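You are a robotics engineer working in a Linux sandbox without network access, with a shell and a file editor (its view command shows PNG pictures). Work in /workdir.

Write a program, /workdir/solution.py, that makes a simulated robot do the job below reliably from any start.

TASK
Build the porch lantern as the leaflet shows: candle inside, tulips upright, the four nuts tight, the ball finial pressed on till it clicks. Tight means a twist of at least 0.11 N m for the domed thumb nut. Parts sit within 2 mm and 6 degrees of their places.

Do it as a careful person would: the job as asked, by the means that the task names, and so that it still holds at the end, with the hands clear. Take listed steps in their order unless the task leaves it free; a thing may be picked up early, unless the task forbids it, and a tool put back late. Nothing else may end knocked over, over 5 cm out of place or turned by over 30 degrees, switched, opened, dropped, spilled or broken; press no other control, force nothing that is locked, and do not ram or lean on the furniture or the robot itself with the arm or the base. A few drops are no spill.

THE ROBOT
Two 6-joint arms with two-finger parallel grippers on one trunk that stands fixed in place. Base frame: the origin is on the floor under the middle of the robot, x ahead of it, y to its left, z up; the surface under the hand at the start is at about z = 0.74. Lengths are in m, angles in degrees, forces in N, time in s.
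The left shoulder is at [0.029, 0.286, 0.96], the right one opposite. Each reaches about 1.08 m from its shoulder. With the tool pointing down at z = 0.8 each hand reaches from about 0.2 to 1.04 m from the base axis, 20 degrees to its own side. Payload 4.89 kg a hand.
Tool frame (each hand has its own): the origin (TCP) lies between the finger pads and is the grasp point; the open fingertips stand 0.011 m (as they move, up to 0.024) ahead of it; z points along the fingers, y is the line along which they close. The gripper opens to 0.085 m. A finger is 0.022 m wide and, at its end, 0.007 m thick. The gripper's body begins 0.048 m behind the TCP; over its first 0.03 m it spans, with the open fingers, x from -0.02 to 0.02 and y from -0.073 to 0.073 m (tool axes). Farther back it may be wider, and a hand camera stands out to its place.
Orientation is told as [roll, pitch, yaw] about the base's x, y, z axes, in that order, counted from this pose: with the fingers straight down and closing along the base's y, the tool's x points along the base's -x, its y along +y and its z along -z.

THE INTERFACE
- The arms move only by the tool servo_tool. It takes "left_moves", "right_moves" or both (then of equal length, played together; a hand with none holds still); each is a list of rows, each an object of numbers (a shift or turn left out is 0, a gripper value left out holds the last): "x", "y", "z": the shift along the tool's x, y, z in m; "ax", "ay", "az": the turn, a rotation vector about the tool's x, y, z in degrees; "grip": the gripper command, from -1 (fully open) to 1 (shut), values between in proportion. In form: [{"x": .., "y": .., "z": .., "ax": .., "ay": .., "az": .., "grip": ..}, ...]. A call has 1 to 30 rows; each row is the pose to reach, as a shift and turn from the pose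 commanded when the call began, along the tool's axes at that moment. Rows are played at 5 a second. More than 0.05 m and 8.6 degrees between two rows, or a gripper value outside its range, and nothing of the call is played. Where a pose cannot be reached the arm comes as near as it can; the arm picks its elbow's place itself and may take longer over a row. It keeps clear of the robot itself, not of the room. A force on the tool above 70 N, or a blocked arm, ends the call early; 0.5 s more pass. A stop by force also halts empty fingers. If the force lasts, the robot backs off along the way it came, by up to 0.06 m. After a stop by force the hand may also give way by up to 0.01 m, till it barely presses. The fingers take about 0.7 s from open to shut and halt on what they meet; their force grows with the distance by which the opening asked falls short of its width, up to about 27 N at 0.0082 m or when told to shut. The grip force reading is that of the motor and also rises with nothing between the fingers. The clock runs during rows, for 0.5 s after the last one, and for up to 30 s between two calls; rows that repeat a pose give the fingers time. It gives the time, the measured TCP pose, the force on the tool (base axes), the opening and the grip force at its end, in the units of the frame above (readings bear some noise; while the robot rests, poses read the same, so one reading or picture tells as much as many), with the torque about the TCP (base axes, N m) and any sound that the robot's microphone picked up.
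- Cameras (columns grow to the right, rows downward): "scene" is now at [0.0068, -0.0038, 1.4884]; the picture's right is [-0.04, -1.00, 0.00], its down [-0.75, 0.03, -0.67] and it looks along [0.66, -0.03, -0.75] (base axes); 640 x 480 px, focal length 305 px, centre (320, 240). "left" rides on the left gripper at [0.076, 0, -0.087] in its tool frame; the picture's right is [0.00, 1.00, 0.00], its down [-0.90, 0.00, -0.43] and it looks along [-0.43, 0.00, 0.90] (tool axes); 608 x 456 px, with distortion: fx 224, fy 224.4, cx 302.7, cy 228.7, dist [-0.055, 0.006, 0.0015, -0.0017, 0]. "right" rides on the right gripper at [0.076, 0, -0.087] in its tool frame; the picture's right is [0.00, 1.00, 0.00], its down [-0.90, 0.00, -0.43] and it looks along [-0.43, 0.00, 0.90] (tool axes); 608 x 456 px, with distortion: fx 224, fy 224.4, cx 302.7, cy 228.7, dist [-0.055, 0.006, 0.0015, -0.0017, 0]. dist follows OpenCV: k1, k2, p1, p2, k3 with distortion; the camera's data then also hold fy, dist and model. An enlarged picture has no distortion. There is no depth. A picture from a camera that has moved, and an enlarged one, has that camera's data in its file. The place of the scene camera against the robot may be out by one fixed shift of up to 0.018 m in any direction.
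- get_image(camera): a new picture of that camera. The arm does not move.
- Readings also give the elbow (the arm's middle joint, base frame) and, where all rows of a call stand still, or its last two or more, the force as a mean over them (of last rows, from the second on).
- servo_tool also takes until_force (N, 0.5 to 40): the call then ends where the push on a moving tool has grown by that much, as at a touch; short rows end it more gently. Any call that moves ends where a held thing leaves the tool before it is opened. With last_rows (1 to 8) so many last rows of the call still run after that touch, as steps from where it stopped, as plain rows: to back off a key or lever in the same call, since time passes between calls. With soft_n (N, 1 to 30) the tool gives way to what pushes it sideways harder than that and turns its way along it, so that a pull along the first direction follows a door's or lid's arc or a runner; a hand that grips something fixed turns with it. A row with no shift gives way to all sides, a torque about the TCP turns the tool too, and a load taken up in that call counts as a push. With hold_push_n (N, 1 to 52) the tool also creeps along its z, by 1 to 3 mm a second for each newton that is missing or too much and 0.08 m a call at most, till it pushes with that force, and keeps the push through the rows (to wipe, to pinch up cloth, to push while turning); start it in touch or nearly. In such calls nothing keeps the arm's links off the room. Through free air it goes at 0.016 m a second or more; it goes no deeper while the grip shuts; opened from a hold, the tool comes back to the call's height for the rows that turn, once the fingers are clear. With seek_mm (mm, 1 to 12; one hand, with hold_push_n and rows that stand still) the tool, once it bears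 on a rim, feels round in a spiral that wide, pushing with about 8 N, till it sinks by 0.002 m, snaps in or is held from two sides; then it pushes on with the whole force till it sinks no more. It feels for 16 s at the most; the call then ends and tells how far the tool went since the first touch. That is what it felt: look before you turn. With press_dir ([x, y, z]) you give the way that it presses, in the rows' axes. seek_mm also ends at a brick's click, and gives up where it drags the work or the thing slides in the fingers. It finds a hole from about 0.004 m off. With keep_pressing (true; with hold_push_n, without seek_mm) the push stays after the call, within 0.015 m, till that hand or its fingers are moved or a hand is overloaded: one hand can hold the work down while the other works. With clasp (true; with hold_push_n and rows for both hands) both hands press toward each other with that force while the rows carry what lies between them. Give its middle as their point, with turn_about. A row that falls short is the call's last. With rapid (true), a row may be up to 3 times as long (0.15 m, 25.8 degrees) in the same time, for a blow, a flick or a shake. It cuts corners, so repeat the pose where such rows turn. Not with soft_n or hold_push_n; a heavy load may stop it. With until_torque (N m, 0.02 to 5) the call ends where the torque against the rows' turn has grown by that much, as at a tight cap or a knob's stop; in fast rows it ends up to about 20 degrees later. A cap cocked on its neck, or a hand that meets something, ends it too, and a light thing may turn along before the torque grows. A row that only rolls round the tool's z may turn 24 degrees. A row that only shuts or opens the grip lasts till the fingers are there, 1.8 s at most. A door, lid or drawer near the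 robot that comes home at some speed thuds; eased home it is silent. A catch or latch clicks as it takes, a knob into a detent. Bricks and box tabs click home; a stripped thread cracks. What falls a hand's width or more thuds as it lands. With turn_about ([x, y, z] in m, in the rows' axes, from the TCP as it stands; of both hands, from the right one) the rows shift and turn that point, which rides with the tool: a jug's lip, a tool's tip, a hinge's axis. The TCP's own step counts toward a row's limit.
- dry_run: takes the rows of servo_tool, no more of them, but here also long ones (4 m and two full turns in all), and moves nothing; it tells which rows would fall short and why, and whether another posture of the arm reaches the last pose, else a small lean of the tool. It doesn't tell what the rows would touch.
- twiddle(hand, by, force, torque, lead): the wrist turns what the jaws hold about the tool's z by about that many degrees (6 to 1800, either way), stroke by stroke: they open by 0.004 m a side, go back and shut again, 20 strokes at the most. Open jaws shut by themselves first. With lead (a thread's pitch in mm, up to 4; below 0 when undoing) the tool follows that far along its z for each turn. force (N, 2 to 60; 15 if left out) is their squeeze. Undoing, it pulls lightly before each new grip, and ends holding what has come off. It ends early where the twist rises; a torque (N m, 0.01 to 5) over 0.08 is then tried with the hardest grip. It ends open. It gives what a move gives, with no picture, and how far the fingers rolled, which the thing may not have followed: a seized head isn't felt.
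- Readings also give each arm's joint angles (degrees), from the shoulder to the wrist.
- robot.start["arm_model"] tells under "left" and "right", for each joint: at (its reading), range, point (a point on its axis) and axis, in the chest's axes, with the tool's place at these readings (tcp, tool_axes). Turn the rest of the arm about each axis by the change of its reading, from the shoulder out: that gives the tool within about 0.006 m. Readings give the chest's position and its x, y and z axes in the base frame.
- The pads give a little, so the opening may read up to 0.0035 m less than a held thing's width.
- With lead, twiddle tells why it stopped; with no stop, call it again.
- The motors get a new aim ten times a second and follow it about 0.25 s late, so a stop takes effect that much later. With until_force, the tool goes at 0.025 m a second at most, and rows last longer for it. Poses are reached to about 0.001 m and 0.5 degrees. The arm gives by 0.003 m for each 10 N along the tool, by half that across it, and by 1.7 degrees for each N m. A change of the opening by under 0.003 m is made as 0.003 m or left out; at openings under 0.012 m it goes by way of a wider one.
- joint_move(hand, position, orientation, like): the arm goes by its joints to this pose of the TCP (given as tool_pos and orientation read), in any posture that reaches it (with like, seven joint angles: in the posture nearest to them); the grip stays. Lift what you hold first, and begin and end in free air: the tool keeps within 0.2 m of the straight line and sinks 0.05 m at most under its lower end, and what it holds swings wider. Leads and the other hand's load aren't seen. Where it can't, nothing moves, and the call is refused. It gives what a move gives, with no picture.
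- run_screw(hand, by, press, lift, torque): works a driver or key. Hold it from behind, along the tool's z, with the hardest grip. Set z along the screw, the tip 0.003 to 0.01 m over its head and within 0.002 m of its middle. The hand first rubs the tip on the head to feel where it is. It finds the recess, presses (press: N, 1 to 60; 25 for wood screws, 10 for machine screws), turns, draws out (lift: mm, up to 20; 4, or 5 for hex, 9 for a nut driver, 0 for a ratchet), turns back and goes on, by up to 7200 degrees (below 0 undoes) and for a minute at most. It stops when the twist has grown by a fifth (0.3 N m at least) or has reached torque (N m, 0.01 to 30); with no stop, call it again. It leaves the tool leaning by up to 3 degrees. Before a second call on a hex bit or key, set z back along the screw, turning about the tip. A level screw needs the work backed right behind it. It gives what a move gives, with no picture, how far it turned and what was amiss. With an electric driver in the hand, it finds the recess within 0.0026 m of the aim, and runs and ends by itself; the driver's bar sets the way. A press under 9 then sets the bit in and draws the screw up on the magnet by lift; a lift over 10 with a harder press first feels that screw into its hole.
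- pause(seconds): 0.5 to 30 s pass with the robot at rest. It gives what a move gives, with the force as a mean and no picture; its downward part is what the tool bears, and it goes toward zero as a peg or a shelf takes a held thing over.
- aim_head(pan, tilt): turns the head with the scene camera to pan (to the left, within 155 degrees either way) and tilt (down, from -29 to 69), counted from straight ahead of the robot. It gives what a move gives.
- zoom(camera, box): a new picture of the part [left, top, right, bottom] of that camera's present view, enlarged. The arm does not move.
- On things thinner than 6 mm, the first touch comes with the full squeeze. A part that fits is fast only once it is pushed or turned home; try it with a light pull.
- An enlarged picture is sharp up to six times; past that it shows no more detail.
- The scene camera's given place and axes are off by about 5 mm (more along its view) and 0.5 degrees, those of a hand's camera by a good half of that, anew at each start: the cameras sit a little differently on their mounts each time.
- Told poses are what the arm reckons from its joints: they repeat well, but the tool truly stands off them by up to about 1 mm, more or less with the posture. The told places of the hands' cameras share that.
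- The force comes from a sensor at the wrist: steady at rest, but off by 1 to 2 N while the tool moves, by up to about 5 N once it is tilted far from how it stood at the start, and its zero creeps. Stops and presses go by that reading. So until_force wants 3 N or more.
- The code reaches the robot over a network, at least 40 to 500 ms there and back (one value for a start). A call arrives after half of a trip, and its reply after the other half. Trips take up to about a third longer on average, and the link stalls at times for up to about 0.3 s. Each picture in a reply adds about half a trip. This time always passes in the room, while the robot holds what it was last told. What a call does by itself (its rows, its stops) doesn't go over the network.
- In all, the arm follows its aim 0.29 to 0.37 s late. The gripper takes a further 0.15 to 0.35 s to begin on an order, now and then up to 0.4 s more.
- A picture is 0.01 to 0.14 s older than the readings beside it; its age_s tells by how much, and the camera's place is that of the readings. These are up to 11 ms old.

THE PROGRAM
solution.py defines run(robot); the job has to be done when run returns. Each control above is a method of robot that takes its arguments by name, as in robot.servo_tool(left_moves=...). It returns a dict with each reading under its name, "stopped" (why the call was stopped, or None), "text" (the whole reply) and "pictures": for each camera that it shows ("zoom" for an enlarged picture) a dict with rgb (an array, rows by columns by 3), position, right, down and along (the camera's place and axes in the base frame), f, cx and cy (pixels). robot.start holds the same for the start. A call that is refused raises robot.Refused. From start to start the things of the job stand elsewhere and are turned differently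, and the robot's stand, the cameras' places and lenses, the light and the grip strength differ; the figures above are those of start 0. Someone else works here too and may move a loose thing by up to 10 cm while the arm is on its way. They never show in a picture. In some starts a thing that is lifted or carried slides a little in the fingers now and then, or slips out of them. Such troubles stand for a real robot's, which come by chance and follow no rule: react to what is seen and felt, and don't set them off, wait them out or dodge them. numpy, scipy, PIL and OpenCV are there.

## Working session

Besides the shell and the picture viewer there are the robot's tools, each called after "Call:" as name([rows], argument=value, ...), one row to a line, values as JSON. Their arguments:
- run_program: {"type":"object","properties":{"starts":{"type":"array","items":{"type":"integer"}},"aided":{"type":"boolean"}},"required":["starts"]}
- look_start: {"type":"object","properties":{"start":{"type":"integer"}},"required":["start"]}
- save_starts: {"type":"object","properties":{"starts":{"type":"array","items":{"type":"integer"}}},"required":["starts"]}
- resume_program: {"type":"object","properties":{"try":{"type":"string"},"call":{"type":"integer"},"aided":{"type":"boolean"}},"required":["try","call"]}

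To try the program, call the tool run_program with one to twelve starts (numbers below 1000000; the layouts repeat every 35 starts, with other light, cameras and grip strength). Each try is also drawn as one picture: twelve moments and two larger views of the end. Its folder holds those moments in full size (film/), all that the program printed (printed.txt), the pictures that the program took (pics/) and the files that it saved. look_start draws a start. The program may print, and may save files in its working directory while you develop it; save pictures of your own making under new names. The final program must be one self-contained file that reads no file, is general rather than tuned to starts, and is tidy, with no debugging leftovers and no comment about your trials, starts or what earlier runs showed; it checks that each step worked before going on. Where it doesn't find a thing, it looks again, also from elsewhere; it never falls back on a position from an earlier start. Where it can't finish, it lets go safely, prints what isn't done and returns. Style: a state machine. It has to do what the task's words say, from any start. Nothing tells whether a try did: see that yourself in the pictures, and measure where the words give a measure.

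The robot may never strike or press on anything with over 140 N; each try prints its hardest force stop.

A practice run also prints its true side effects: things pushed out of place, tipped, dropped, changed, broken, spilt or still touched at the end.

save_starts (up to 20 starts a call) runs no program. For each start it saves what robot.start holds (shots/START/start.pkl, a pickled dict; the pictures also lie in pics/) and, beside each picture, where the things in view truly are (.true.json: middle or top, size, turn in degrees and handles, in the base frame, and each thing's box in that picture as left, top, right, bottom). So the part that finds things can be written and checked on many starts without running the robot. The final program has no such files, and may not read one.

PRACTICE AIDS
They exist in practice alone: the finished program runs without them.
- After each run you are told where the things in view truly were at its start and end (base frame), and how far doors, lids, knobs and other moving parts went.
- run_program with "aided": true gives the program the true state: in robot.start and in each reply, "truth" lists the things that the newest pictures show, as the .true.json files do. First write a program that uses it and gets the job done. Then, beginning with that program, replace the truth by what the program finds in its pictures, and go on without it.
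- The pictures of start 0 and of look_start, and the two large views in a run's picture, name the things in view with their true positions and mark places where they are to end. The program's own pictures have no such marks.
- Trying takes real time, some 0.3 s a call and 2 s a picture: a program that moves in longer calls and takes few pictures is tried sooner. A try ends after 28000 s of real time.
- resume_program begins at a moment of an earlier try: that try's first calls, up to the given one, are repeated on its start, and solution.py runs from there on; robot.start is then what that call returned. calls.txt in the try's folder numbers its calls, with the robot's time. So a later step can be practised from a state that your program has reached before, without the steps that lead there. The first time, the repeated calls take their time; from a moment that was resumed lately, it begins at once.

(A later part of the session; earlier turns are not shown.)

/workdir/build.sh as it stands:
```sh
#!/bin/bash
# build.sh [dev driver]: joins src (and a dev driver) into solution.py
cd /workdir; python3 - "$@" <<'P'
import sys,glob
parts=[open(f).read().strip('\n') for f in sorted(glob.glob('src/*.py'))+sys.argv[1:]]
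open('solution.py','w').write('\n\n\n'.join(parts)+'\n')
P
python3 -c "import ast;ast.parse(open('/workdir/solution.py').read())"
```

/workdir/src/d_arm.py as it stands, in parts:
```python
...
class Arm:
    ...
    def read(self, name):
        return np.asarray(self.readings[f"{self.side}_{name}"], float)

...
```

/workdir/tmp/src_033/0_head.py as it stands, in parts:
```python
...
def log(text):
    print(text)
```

View /workdir/runs/040_start176/film.png

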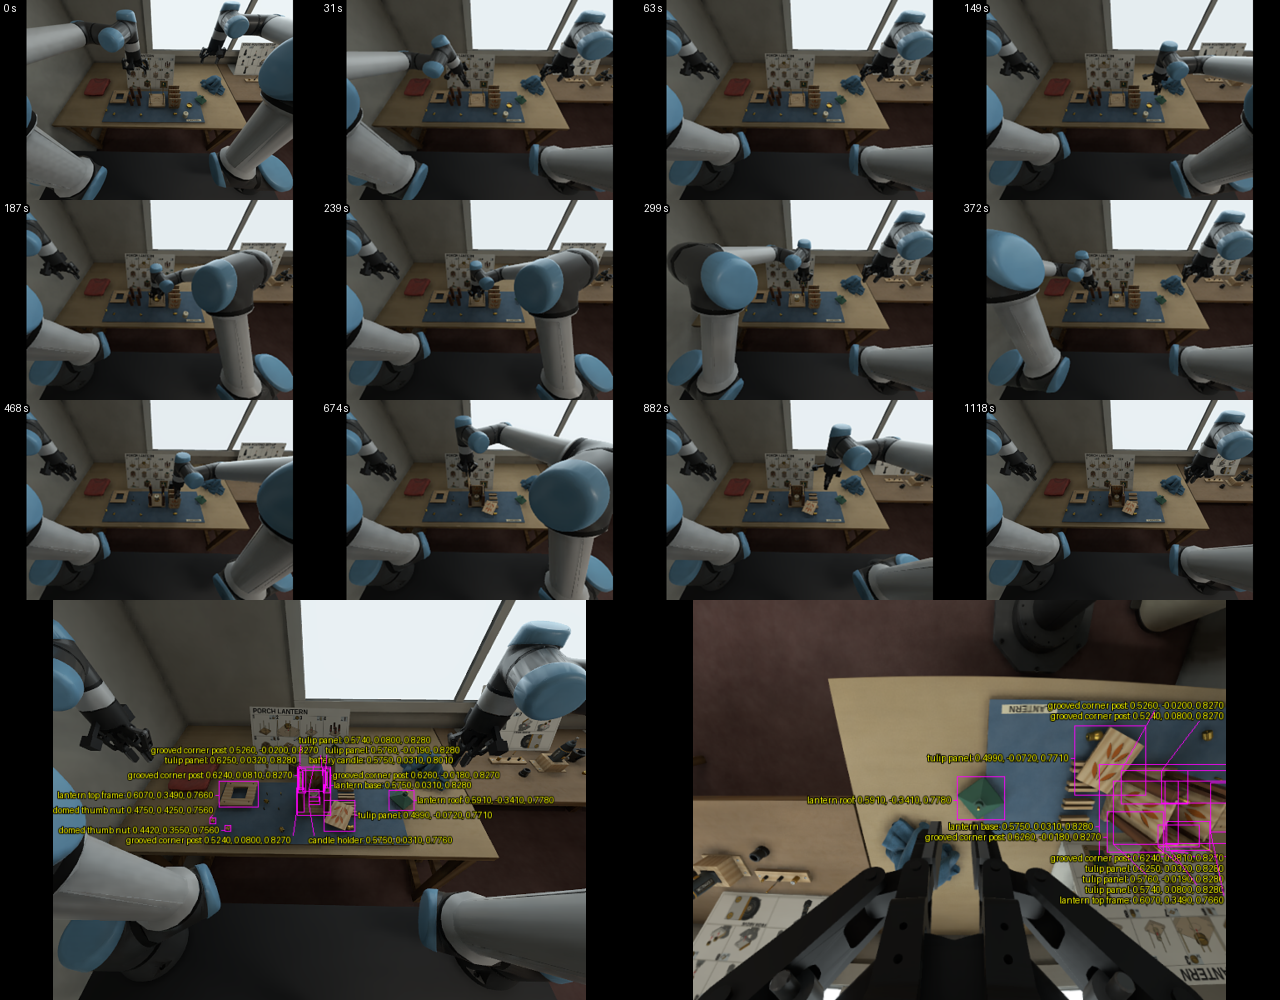

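```bash
cd /workdir; ls runs/040_start176 runs/040_start176/film; cat src/g_plan.py
```

```text
runs/040_start176:
calls.txt
film
film.png
pics
printed.txt
solution.py

runs/040_start176/film:
00_0s.png
01_31s.png
02_63s.png
03_149s.png
04_187s.png
05_239s.png
06_299s.png
07_372s.png
08_468s.png
09_674s.png
10_882s.png
11_1118s.png
# ---------------------------------------------------------------- grips and places

SEAT = PLATE - RECESS
POST_TOP = SEAT + POST_LENGTH
DECK = POST_TOP + FRAME_THICKNESS
BACK = 50.0         # the last, straight stretch of the way to a part
POKE_GAP = 18.0     # from a part to the middle of the fingers that come down to push it


@dataclass(eq=False)
class Slot:
    shape: Shape
    T: np.ndarray       # the part's seat in the base's frame
    entry: float        # how far over its seat the part first meets the lantern
    sunk: float = 2.5   # a part that gets down to this height has found its place


def leaflet_order():
    """The steps of the leaflet; each is a list of places that may be filled in any order."""
    all_round = lambda shape, T, *depths: [Slot(shape, level(0, 0, 0, 90 * k) @ T, *depths) for k in range(4)]
    return [[Slot(HOLDER, level(0, 0, SEAT), RECESS, 1.6)],
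            [Slot(CANDLE, level(0, 0, SEAT + 2.8), 15)],
            all_round(POST, level(50, 50, SEAT), ROD_TOP - SEAT, 1.6),
            all_round(PANEL, level(0, 50, PLATE), POST_TOP - PLATE, 7.0),
            [Slot(FRAME, level(0, 0, POST_TOP), ROD_TOP - POST_TOP)],
            all_round(NUT, level(50, 50, DECK), ROD_TOP - DECK, 7.5),
            [Slot(ROOF, level(0, 0, DECK - 8), 8, 3.5)],
            [Slot(FINIAL, level(0, 0, DECK - 8 + 53.2), 9.0, 7.0)]]


@dataclass
class Hold:
    """Where the fingers take a kind of part."""
    width: float
    gape: float         # the opening on the way in and out
    height: float       # where the fingers' middle line crosses the part's axis
    depth: float        # how far the fingertips reach past that point
    least_depth: float
    leans: tuple = (0, 15, 30)      # of the fingers to the part's axis, for fitting it; above 0 the camera is low
    aside: tuple = (0,)


HOLDS = {HOLDER: Hold(43.8, 60, 14, 8, 2), CANDLE: Hold(38, 54, 36, 14, 3, (0, 15)),
         POST: Hold(22.2, 36, 104, 20, 1.5, (0, 15, 30, -15, -30)),
         PANEL: Hold(5.2, 20, 100, 20, 8, (0, 15, 30, 45, -15, -30)),
         FRAME: Hold(35, 50, 10, 16, 5, (0,), (49.5, -49.5)), NUT: Hold(16.2, 27, 10, 7, 0.5, (0,)),
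         ROOF: Hold(17.9, 32, 50, 9, 4), FINIAL: Hold(21, 32, 18.5, 9, 3.5)}


@dataclass
class Grip:
    T: np.ndarray       # the tool's pose in the part's frame
    width: float        # 0 if the fingers stay shut, to push the part
    gape: float
    give: float = 0.0   # how much narrower the part may get by turning between the fingers


def grips(thing, floor, *leans):
    """Ways to take a part as it rests, with the fingertips just off the floor."""
    hold, round_grip = HOLDS[thing.shape], thing.shape.spin == 0 or thing.shape is ROOF
    any_side = thing.head_down or (round_grip and thing.tilt < 45)
    spins = range(0, 360, 15 if any_side else 180 if thing.shape is PANEL else 90)
    out = []
    for lean, spin, aside in itertools.product(leans, spins, hold.aside):
        axes = upright(spin) @ turn(Y, -lean)
        across, closing, along = (thing.T[:3, :3] @ axes)[2]
        if along > -0.35 or abs(closing) > 0.45:
            continue
        height, cosine, sine = hold.height, np.cos(np.radians(lean)), abs(np.sin(np.radians(lean)))
        for _ in range(2):
            centre = turn(Z, spin) @ (0, aside, height)
            room = apply(thing.T, centre)[2] - floor - 1.0 - 11 * abs(across) - (hold.width / 2 + 7) * abs(closing)
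            depth = min(hold.depth - (11 * sine if thing.shape is ROOF else 0), room / -along)
            if abs(lean) < 75 and thing.shape is not FRAME:
                height = max(hold.height, 1.0 + depth * cosine + 11 * sine)
        if depth >= hold.least_depth:
            out.append(Grip(pose(centre + (depth - fingertip(hold.width)) * axes[:, 2], axes), hold.width, hold.gape))
    return out


def end_grips(thing, floor):
    """Ways to take a small lying part by its two ends."""
    out, length = [], 2 * thing.shape.middle[2]
    ways = ((0, 0), (20, 0), (-20, 0), (38, 0), (-38, 0), (0, 6), (0, -6))
    for (lean, aside), side in itertools.product(ways, (-90, 90)):
        axes = upright(thing.heading + side) @ turn(Y, -lean)
        depth = (thing.middle[2] - floor - 1.0 - 11 * abs(axes[2, 0])) / -axes[2, 2]
        T = pose(thing.middle + axes @ (aside, 0, depth - fingertip(length)), axes)
        if depth >= 2.0:
            out.append(Grip(inverse(thing.T) @ T, length, length + 13))
    return out


def nips(thing, floor):
    """Ways to catch a small part with the very ends of the fingers: too weak to carry it, enough to draw it."""
    out, hold, lying = [], HOLDS[thing.shape], 45 < thing.tilt < 135
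    by_ends, by_sides = (thing.middle, 2 * thing.shape.middle[2]), (apply(thing.T, hold.height * Z), hold.width)
    for side, lean in itertools.product(range(0, 360, 90 if lying else 30), (0, 18, -18, 33, -33)):
        point, width = by_ends if lying and side % 180 else by_sides
        axes = upright(thing.heading + side) @ turn(Y, lean)
        corner = axes @ (-9.5 * np.sign(round(axes[2, 0], 3)), 0, fingertip(width))
        height = floor + 1.0 + 1.5 * abs(axes[2, 0])
        if height < point[2]:
            out.append(Grip(inverse(thing.T) @ pose((*point[:2], height) - corner, axes), width, width + 11))
    return out


def squeezes(thing, floor):
    """Ways to shut the fingers on a small part however it lies, so that it turns square to them."""
    out, corners = [], apply(thing.T, thing.shape.corners) - thing.middle
    for yaw, lean, aside in itertools.product(range(0, 360, 10), (0, 20, -20), (0, 3.5, -3.5, 7, -7)):
        axes = upright(yaw) @ turn(Y, lean)
        low, high = np.sort(corners @ axes[:, 1])[[0, -1]]
        middle, width = thing.middle + axes @ (aside, (low + high) / 2, 0), high - low
        depth = (middle[2] - floor - 1.3 - 11 * abs(axes[2, 0])) / -axes[2, 2]
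        if depth > 2.5:
            T = pose(middle + (depth - fingertip(width)) * axes[:, 2], axes)
            out.append(Grip(inverse(thing.T) @ T, width, width + 9, max(width - HOLDS[thing.shape].width, 0)))
    return out


def pokes(thing, floor, way):
    """Ways to set the shut fingers down behind a small part, to push it along a way."""
    out, heading = [], math.degrees(math.atan2(way[1], way[0]))
    behind = thing.middle - (POKE_GAP + ((thing.middle - apply(thing.T, thing.shape.corners)) @ way).max()) * way
    for yaw, lean, aside in itertools.product((0, 90, 180, 270), (0, 25, -25, 40, -40), (0, 4, -4)):
        axes = turn(way, lean) @ upright(heading + yaw)
        lowest = floor + 1.5 + 11 * abs(axes[2, 0]) + 7.5 * abs(axes[2, 1])
        for height in (lowest, thing.middle[2] + 3.5)[:1 if lean else 2]:
            tip = np.r_[(behind + aside * cross(Z, way))[:2], height]
            if lowest <= height < thing.middle[2] + 4:
                out.append(Grip(inverse(thing.T) @ pose(tip - fingertip(0) * axes[:, 2], axes), 0, 0))
    return out


def spun(shape, T, step=15):
    """All the poses that put a part in the same place."""
    return [T @ level(0, 0, 0, spin) for spin in range(0, 360, shape.spin or step)]


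@dataclass
class Plan:
    arm: Arm
    thing: Thing
    grip: Grip
    goal: np.ndarray        # the part's pose when it is let go
    slot: Slot = None       # None if the part is only moved, to be taken anew
    worth: float = 0.0
    drawn: bool = False     # whether it stays just over the bench all the way


class Planner:
    """Chooses the arm, the grip and the way to put a part, so that nothing is touched."""

    def __init__(self, station, thing, things=None):
        self.station, self.bench, self.thing, self.hold = station, station.bench, thing, HOLDS[thing.shape]
        things, room = things or self.bench.things(thing), self.bench.room()
        self.things, self.room = Bodies(things), Bodies(room)
        self.all = {station.other(idle): Bodies(things + room + idle.parts(idle.home)) for idle in station.arms}

    def ease(self, arm, grip, part, back=0.0):
        """How well a hand keeps clear at the part, on its way there and while it lifts the part; None if it doesn't."""
        T, bottom = part @ grip.T, Thing(self.thing.shape, part).bottom
        hand = lambda P, sweep=None: Bodies(arm.hand(P, grip.gape), sweep)
        if hand(T).clearance(self.room, 0.3, 0.3) < 0.3 or hand(T).clearance(self.things, 1.0, 1.0) < 1.0:
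            return None
        rise, raised = max(self.bench.skyline() + 16 - bottom, 30) * Z, shifted(T, 6 * Z)
        space = hand(raised, rise).clearance(self.things, 10.0, 2.0)
        if back and T[2, 2] > -0.999:
            space = hand(raised, -back * T[:3, 2]).clearance(self.things, space, 2.0)
            space = hand(moved(T, z=-back), rise).clearance(self.things, space, 2.0)
        if space < 2.0:
            return None
        for P in [T, shifted(T, rise), shifted(T, 0.35 * rise)] + [moved(T, z=-back)] * bool(back):
            links = arm.links(P)
            if links is None or arm.shuns(P) or Bodies(links + [(WRIST, P)]).clearance(self.all[arm], 16, 16) < 16:
                return None
        roll, reach = abs(arm.chain.solve(T)[0][5]), norm((T[:3, 3] - arm.chain.points[0])[:2])
        across = max(0.0, arm.sign * (self.bench.mat[1, 3] - T[1, 3]))
        return space - roll / 120 - reach / 200 - across / 50

    def takes(self, arms, ways, *leans, at=None):
        """Those of the ways to grip the part that are clear, with their worth, the best first."""
        thing, out, top = self.thing if at is None else Thing(self.thing.shape, at), [], self.bench.mat[2, 3]
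        for floor in sorted(set(self.bench.floor(thing.middle + circle(25, 0, count=8)))) + [top + PLATE + 1]:
            if floor <= top or (not out and (thing.bottom > top + 14 or 10 < thing.tilt < 87)):
                for arm, grip in itertools.product(arms, ways(thing, floor, *leans)):
                    ease = self.ease(arm, grip, thing.T, BACK)
                    if ease is not None:
                        out.append((ease + (top - floor) / 8 - grip.give, arm, grip))
        return sorted(out, key=lambda take: -take[0])

    def puts(self, arm, grip, goals):
        """The part's goal poses that are clear for a grip, with their worth, the best first."""
        eases = [(self.ease(arm, grip, goal), goal) for goal in goals]
        return sorted((put for put in eases if put[0] is not None), key=lambda put: -put[0])

    def fitting(self, arms, slot, ways=grips, at=None):
        """A plan that takes the part straight to its slot."""
        if at is None and self.thing.tilt > 40:
            return None
        best = None
        for lean in self.hold.leans:
            plans = []
            for ease, arm, grip in self.takes(arms, ways, lean, at=at):
                if len(plans) < 8 and (slot.shape.spin or all(plan.arm is not arm for plan in plans)):
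                    for more, goal in self.puts(arm, grip, spun(slot.shape, self.bench.base @ slot.T))[:1]:
                        plans.append(Plan(arm, self.thing, grip, goal, slot, ease + more - abs(lean) / 3))
            best = max(filter(None, plans + [best]), key=lambda plan: plan.worth, default=None)
            if best and best.worth > 5:
                break
        return best

    def raising_leans(self):
        """The leans with which a lying part can be stood up, the best first."""
        return (-65, -72) if self.thing.shape is ROOF else (-55, -62, 40, -48, -68, 33)

    def setting_down(self, arm, grip, tilt, slot=None):
        """A pose on a free spot of the mat in which a held part can be left, and taken again for its next move."""
        shape, arms, makeshift = self.thing.shape, self.station.arms, None
        fingertips = Bodies([(fingers(round(grip.gape)), resting(shape, tilt, 0) @ grip.T)]).low[:, 2].min()
        lift = np.clip(1 - fingertips, 0, 5) if tilt and shape in SMALL else 0.0
        next_lean = tilt if shape is FINIAL and tilt > 100 else self.raising_leans()[0] if tilt else 0
        for spot in self.bench.free_spots(self.thing, tilt):
            rests = [shifted(resting(shape, tilt, heading, lift=lift), spot) for heading in range(0, 360, 30)]
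            for ease, goal in self.puts(arm, grip, rests):
                again = self.takes(arms, grips, next_lean, at=goal)
                if again and again[0][0] > 0:
                    if tilt or slot is None or self.fitting(arms, slot, at=goal):
                        return ease, goal
                    makeshift = makeshift or (ease, goal)
                    break
        return makeshift

    def moves(self):
        """The leans with which the part may be taken to be moved, each with the tilt that it is then left in."""
        if self.thing.tilt < 40:
            return [((0, 15, -15, 30, -30), 0.0)]
        lying = LYING.get(self.thing.shape, 90.0)
        moves = [((lean,), 0.0) for lean in self.raising_leans()]
        moves += [((lean, -lean), lying) for lean in (90, 75, 105, 120, 135)]
        moves += [((lean, -lean), lean - 45) for lean in (150, 165, 180) if self.thing.head_down]
        return moves + [((), lying)] * (self.thing.shape in SMALL)

    def is_shut_in(self, at=None):
        return not any(self.takes(self.station.arms, grips, *leans, at=at) for leans, _ in self.moves())

    def staging(self, arms, slot):
        """A plan that stands the part up on a free spot or, where it is too cramped for that, moves it there."""
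        for rank, (leans, tilt) in enumerate(self.moves()):
            for ease, arm, grip in self.takes(arms, grips if leans else end_grips, *leans)[:4]:
                put = self.setting_down(arm, grip, tilt, slot)
                if put:
                    return Plan(arm, self.thing, grip, put[1], None, ease + put[0] - 100 - 3 * rank)
        return None

    def escapes(self, distances):
        """Shifts along the bench that bring a small part to where there is more room, the best first."""
        thing, bench = self.thing, self.bench
        ways = np.concatenate([circle(1, 0) @ bench.mat[:3, :3].T, circle(1, 0, count=4) @ bench.base[:3, :3].T])
        shifts = np.concatenate([distance * ways for distance in distances])
        shifts = shifts[np.argsort(-bench.room_at(thing.middle + shifts, thing))]
        body = lambda sweep: Bodies([(thing.shape.solids, thing.T)], sweep).clearance(self.things, 1.0)
        return [shift for shift in shifts if thing.shape in SMALL and body(shift) > body(None) - 1][:20]

    def can_slide(self, arm, grip, start, shift):
        """Whether the hand keeps clear while it takes the part along the bench."""
        hand = Bodies(arm.hand(start @ grip.T, grip.width), shift)
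        return hand.clearance(self.things, 0.5) >= 0.5 and hand.clearance(self.room, 0.2) >= 0.2 \
            and bool(self.puts(arm, grip, [shifted(start, shift)]))

    def clears_edge(self, arm, grip, margin):
        """Whether the fingers keep a margin to the mat's edge as they come down beside it."""
        hand = Bodies(arm.hand(shifted(self.thing.T @ grip.T, margin * Z), grip.gape))
        return hand.clearance(self.room, margin) >= margin

    def draws(self, arms):
        """Plans that draw a small part along the bench or up onto the mat, one for each way, the safest first."""
        thing, floor = self.thing, self.bench.floor
        shifts = dict(enumerate(self.escapes((20, 35, 55))))
        for margin, ways in itertools.product((1.5, 0) if shifts else (), (nips, squeezes)):
            takes = [take for take in self.takes(arms, ways) if self.clears_edge(*take[1:], margin)]
            for (k, shift), (ease, arm, grip) in itertools.product(list(shifts.items()), takes[:24]):
                start = shifted(thing.T, (floor(thing.middle + shift) - floor(thing.middle)) * Z)
                if k in shifts and start[2, 3] >= thing.T[2, 3] and self.can_slide(arm, grip, start, shift):
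                    yield Plan(arm, thing, grip, shifted(start, shifts.pop(k)), None, ease - 200, True)

    def freeing(self, arms):
        """A plan that draws a small part to where the fingers can get round it."""
        return next((plan for plan in self.draws(arms) if not self.is_shut_in(plan.goal)), None)

    def pushing(self, arms):
        """A plan that pushes a small part out of a place where it can't even be drawn from."""
        thing, floor = self.thing, self.bench.floor
        for shift in self.escapes((45, 70, 95)):
            inland = apply(inverse(self.bench.mat), thing.middle + shift)[0] > -MAT_HALF[0] + 30 or shift[0] > 0
            if inland and floor(thing.middle + shift) == floor(thing.middle):
                for ease, arm, grip in self.takes(arms, pokes, unit(shift)):
                    if self.can_slide(arm, grip, thing.T, shift):
                        return Plan(arm, thing, grip, shifted(thing.T, shift), None, ease - 300, True)
        return None

    def plan(self, arms, slot=None):
        plan = (slot and self.fitting(arms, slot)) or self.staging(arms, slot)
        if plan is None and self.thing.shape is POST and self.thing.tilt > 60:
            self.thing.T = end_over_end(POST, self.thing.T)
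            plan = self.staging(arms, slot)
        return plan or self.freeing(arms) or next(self.draws(arms), None) or self.pushing(arms)
```

```bash
cd /workdir; python3 - <<'EOF'
import glob,re,collections
order=['holder','candle']+['post']*4+['panel']*4+['frame']+['nut']*4+['roof','finial']
c=collections.Counter(); runs=0; picks=collections.Counter()
for d in sorted(glob.glob('runs/0*_start*')):
    n=int(d[5:8])
    if n<20 or n in (36,37,38): continue
    import os
    f=d+'/log.txt' if os.path.exists(d+'/log.txt') else d+'/printed.txt'
    if not os.path.exists(f): continue
    k=0; L=open(f).read().splitlines()
    if sum('fitted a' in l for l in L)<3: continue
    runs+=1
    for l in L:
        if 'fitted a' in l and ' . ' not in l: picks[order[min(k,16)]]+=1; k+=1
        if 'left the tool' in l and ' . ' not in l:
            c[order[min(k,16)]]+=1
            if order[min(k,16)] not in('nut','finial'): print(d,order[k],l[:90])
print(runs,c,picks)
EOF
python3 - <<'EOF'
import cv2,numpy as np,glob
ims=[]
for s in (175,178,179,180,181,182,183,184,206):
    f=sorted(glob.glob(f'/workdir/runs/040_start{s}/pics/*_zoom.png'),key=lambda f:int(f.split('/')[-1].split('_')[0]))[-1]
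    im=cv2.resize(cv2.imread(f),(456,342)); cv2.putText(im,str(s),(5,20),0,.7,(0,255,255),2); ims.append(im)
cv2.imwrite('/workdir/tmp/m.png',np.vstack([np.hstack(ims[i:i+3]) for i in (0,3,6)]))
EOF
sed -n 95,229p src/b_shapes.py
```

```text
runs/028_start17 holder # lift: the left arm stopped in row 4 (left hand): the held thing left the tool; the comma
runs/028_start44 post # carry: the left arm stopped in row 11 (left hand): the held thing left the tool; the com
runs/029_start70 post # lift: the right arm stopped in row 4 (right hand): the held thing left the tool; the com
runs/033_start34 frame carry: the left arm stopped in row 5 (left hand): the held thing left the tool; the comman
runs/040_start176 panel carry: the right arm stopped in row 6 (right hand): the held thing left the tool; the comm
runs/040_start180 post carry: the left arm stopped in row 11 (left hand): the held thing left the tool; the comma
94 Counter({'nut': 41, 'finial': 6, 'post': 3, 'holder': 1, 'frame': 1, 'panel': 1}) Counter({'post': 374, 'panel': 366, 'nut': 326, 'holder': 94, 'candle': 94, 'frame': 89, 'roof': 80, 'finial': 77})
PLATE, RECESS, ROD_TOP = 21.2, 3.0, 158.0
POST_LENGTH, PANEL_HEIGHT, FRAME_THICKNESS = 120.0, 116.0, 10.0


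def make_base():
    s = Shape("base", "wood", 90)
    s.loop(rectangle(66.85, 66.85, PLATE), 5)
    s.loop(rectangle(67, 67, 3), 10)
    s.ring(22.85, PLATE, 28)
    s.solids.append(box((-67, 67), (-67, 67), (0, PLATE)))
    for rod in RODS:
        s.loop(rectangle(11.55, 11.55, PLATE, rod), 8)
        s.drum(2.4, PLATE, 2.4, ROD_TOP - 1, 16, rod)
    return s


def make_holder():
    s = Shape("holder", "brass", 0, shade=0.5)
    s.ring(21.9, 17.7, 48)
    s.ring(20.3, 17.7, 24)
    s.ring(21.9, 0.7, 48)
    s.drum(21.9, 0, 21.9, 17.7, 5)
    return s


def make_candle():
    s = Shape("candle", "wax", 0)
    s.ring(19, 1, 40)
    s.ring(19, 43, 40)
    s.ring(17.1, 45, 24)
    s.drum(19, 1, 19, 43, 12)
    s.drum(19, 43, 17.1, 45, 0)
    s.drum(3.6, 45, 3, 63, 0)
    return s


def make_post():
    """Its grooves open toward -x and -y."""
    s = Shape("post", "walnut", 360)
    h, g, d = 10.85, 3.1, 5.8
    for k, z, step in ((10.6, POST_LENGTH, 1.7), (h, 0.4, 2.7)):
        section = np.array([(k, k), (-k, k), (-k, g), (-d, g), (-d, -g), (-k, -g), (-k, -k),
                            (-g, -k), (-g, -d), (g, -d), (g, -k), (k, -k)])
        s.loop(np.c_[section, np.full(len(section), z)], step)
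    s.ring(3.1, POST_LENGTH, 12)
    s.struts(rectangle(h, h, 0), rectangle(h, h, POST_LENGTH), 7)
    s.solids.append(box((-h, h), (-h, h), (0.4, POST_LENGTH)))
    return s


def make_panel():
    """Its faces look along y."""
    s = Shape("panel", "wood", 180)
    s.loop(rectangle(43.5, 2.6, PANEL_HEIGHT), 3)
    s.loop(rectangle(43.5, 2.6, 0), 6)
    s.struts(rectangle(43.5, 2.6, 0), rectangle(43.5, 2.6, PANEL_HEIGHT), 7)
    s.solids.append(box((-43.5, 43.5), (-2.6, 2.6), (0, PANEL_HEIGHT)))
    return s


def make_frame():
    s = Shape("frame", "wood", 90)
    s.loop(rectangle(66.85, 66.85, FRAME_THICKNESS), 5)
    s.loop(rectangle(32, 32, FRAME_THICKNESS), 5)
    s.loop(rectangle(67, 67, 0), 10)
    s.loop(rectangle(32, 32, 0), 10)
    for rod in RODS:
        s.ring(3.2, FRAME_THICKNESS, 10, rod)
    for side in ((32, 67), (-67, -32)):
        s.solids += [box(side, (-67, 67), (0, FRAME_THICKNESS)), box((-67, 67), side, (0, FRAME_THICKNESS))]
    return s


def make_nut():
    s = Shape("nut", "brass", 0, shade=0.25)
    s.ring(8.1, 0, 32)
    s.ring(8.1, 14.5, 16)
    s.ring(5.9, 18.9, 28)
    s.drum(8.1, 0, 8.1, 14.5, 12)
    s.drum(7.3, 14.5, 5.9, 18.9, 4)
    s.drum(5.0, 18.9, 1.0, 20.6, 0)
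    return s


def make_roof():
    s = Shape("roof", "green", 90)
    s.loop(rectangle(38.9, 38.9, 8), 4)
    s.loop(rectangle(38.9, 38.9, 12.2), 4)
    s.struts(rectangle(38.9, 38.9, 12.2), rectangle(10.9, 10.9, 39.2), 6)
    s.ring(8.95, 53.2, 24)
    s.drum(8.95, 39.2, 8.95, 53.2, 5)
    s.drum(2.9, 53.2, 2.9, 62, 4)
    s.solids.append(Solid(np.r_[rectangle(38.9, 38.9, 8), rectangle(38.9, 38.9, 12.2), rectangle(10.9, 10.9, 39.2)]))
    s.solids.append(box((-31.3, 31.3), (-31.3, 31.3), (0, 8)))
    return s


def make_finial():
    s = Shape("finial", "brass", 0, shade=0.25)
    s.ring(8.4, 0, 32)
    s.ring(8.4, 9.3, 16)
    s.drum(8.4, 0, 8.4, 9.3, 8)
    s.ball(10.5, 18.5)
    return s


def make_mat():
    """Its origin is the middle of its top."""
    s = Shape("mat", "blue", 180, shade=0.3)
    s.loop(rectangle(*MAT_HALF, 0), 12)
    s.solids.append(box((-MAT_HALF[0], MAT_HALF[0]), (-MAT_HALF[1], MAT_HALF[1]), (-MAT_THICKNESS, 0)))
    return s


def make_leaflet():
    """A tent card with a printed grid; its origin is the middle of its front edge."""
    s = Shape("leaflet", "paper", 360)
    face = np.array([(0, 210, 0), (148.5, 210, 257), (148.5, -210, 257), (0, -210, 0)], float)
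    s.loop(face, 12)
    up = unit(face[1] - face[0])
    for height in (92.5, 180.5, 267):
        s.line(height * up - 200 * Y, height * up + 200 * Y, 12)
    for aside in (-101, -1, 99):
        s.line(92.5 * up + aside * Y, 267 * up + aside * Y, 8)
    s.solids.append(Solid(np.r_[face, face + 6 * X]))
    return s


MAT, LEAFLET = make_mat(), make_leaflet()
PANEL_RACK = [box((-35.5, 35.5), side, (0, 15.5)) for side in ((-11.5, -3), (3, 11.5))]
POST_PEG = [box((-3, 3), (-3, 3), (0, 16))]
FRAME_RESTS = [box(side, (-40.5, 40.5), (-12, 0)) for side in ((-60.5, -49.5), (49.5, 60.5))]
BASE, HOLDER, CANDLE, POST, PANEL = make_base(), make_holder(), make_candle(), make_post(), make_panel()
FRAME, NUT, ROOF, FINIAL = make_frame(), make_nut(), make_roof(), make_finial()
```

View /workdir/tmp/m.png

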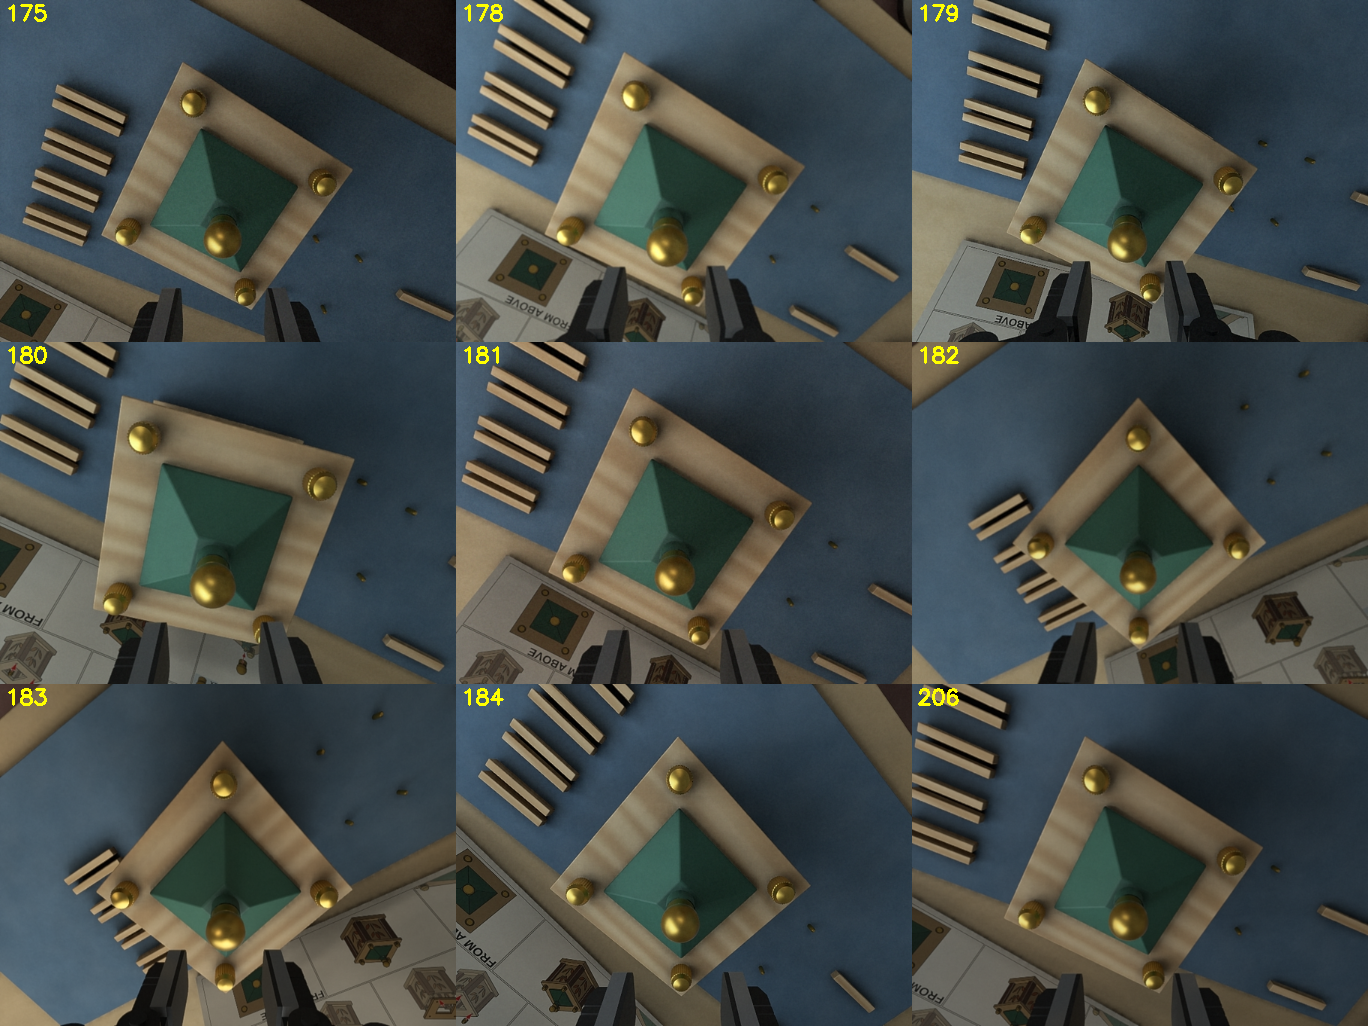

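```bash
cd /workdir; ./build.sh dev/devlib.py dev/e7.py; cat dev/e7.py; cat dev/e8.py
```

```text
def run(robot):
    drive(robot,ckpt=globals().get('CKPT'))
DROP=globals().get('DROP',{'holder':0,'candle':0,'post':None,'frame':0,'roof':0})
SKIP=globals().get('SKIP',('nut','finial'))
_carry=Job.carry; _slid=Job.has_slid; _finish=Job.finish
_ST={'n':{}, 'rng':None,'forced':set()}
def carry(self):
    name=self.slot.shape.name; rng=_ST['rng']; k=_ST['n'].get(name,0); _ST['n'][name]=k+1
    if name in DROP and DROP[name] is None: DROP[name]=int(rng.integers(4))
    if DROP.get(name)==k:
        arm=self.arm; travel=arm.travel
        def dropping(goal,obstacles):
            route=arm.route(goal,obstacles)
            if not route: return False
            n=int(rng.uniform(.15,.8)*(len(route)-3))+1
            arm.play(route[:n]); where=self.held.middle
            arm.play([arm.T]*3,self.plan.grip.width+10); arm.play([arm.T]*3,0)
            del arm.travel
            print('DROPPED',name,where.round()); note('DROPPED',name,where)
            raise Trouble('injected drop')
        arm.travel=dropping
    return _carry(self)
def has_slid(self):
    import sys
    key=(sys._getframe(1).f_code.co_name,len(self.steps[0]))
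    if self.arm.held.shape is PANEL and key in (('lift',4),('align',3),('align',1)) and key not in _ST['forced']:
        _ST['forced'].add(key); return True
    return _slid(self)
def finish(self):
    self.steps=[s for s in self.steps if s]
    if len(self.steps)>1:
        sh=self.steps.pop(0)[0].shape; print('GAVE UP',sh.name); KIT[sh]-=self.bench.missing(sh); self.setbacks=self.hunts=0; self.bench.lost=[]; self.plan=None
        return self.choose
    return _finish(self)
Job.carry=carry; Job.has_slid=has_slid; Job.finish=finish
_order=leaflet_order
def leaflet_order(): return [s for s in _order() if s[0].shape.name not in SKIP]
Job.clearing=lambda s:False
def run(robot):
    _ST['rng']=np.random.default_rng(int(abs(robot.start['right_tool_pos'][0])*1e4)+int(robot.start['pictures']['scene']['rgb'].sum()%1000))
    drive(robot,ckpt=globals().get('CKPT'))
```

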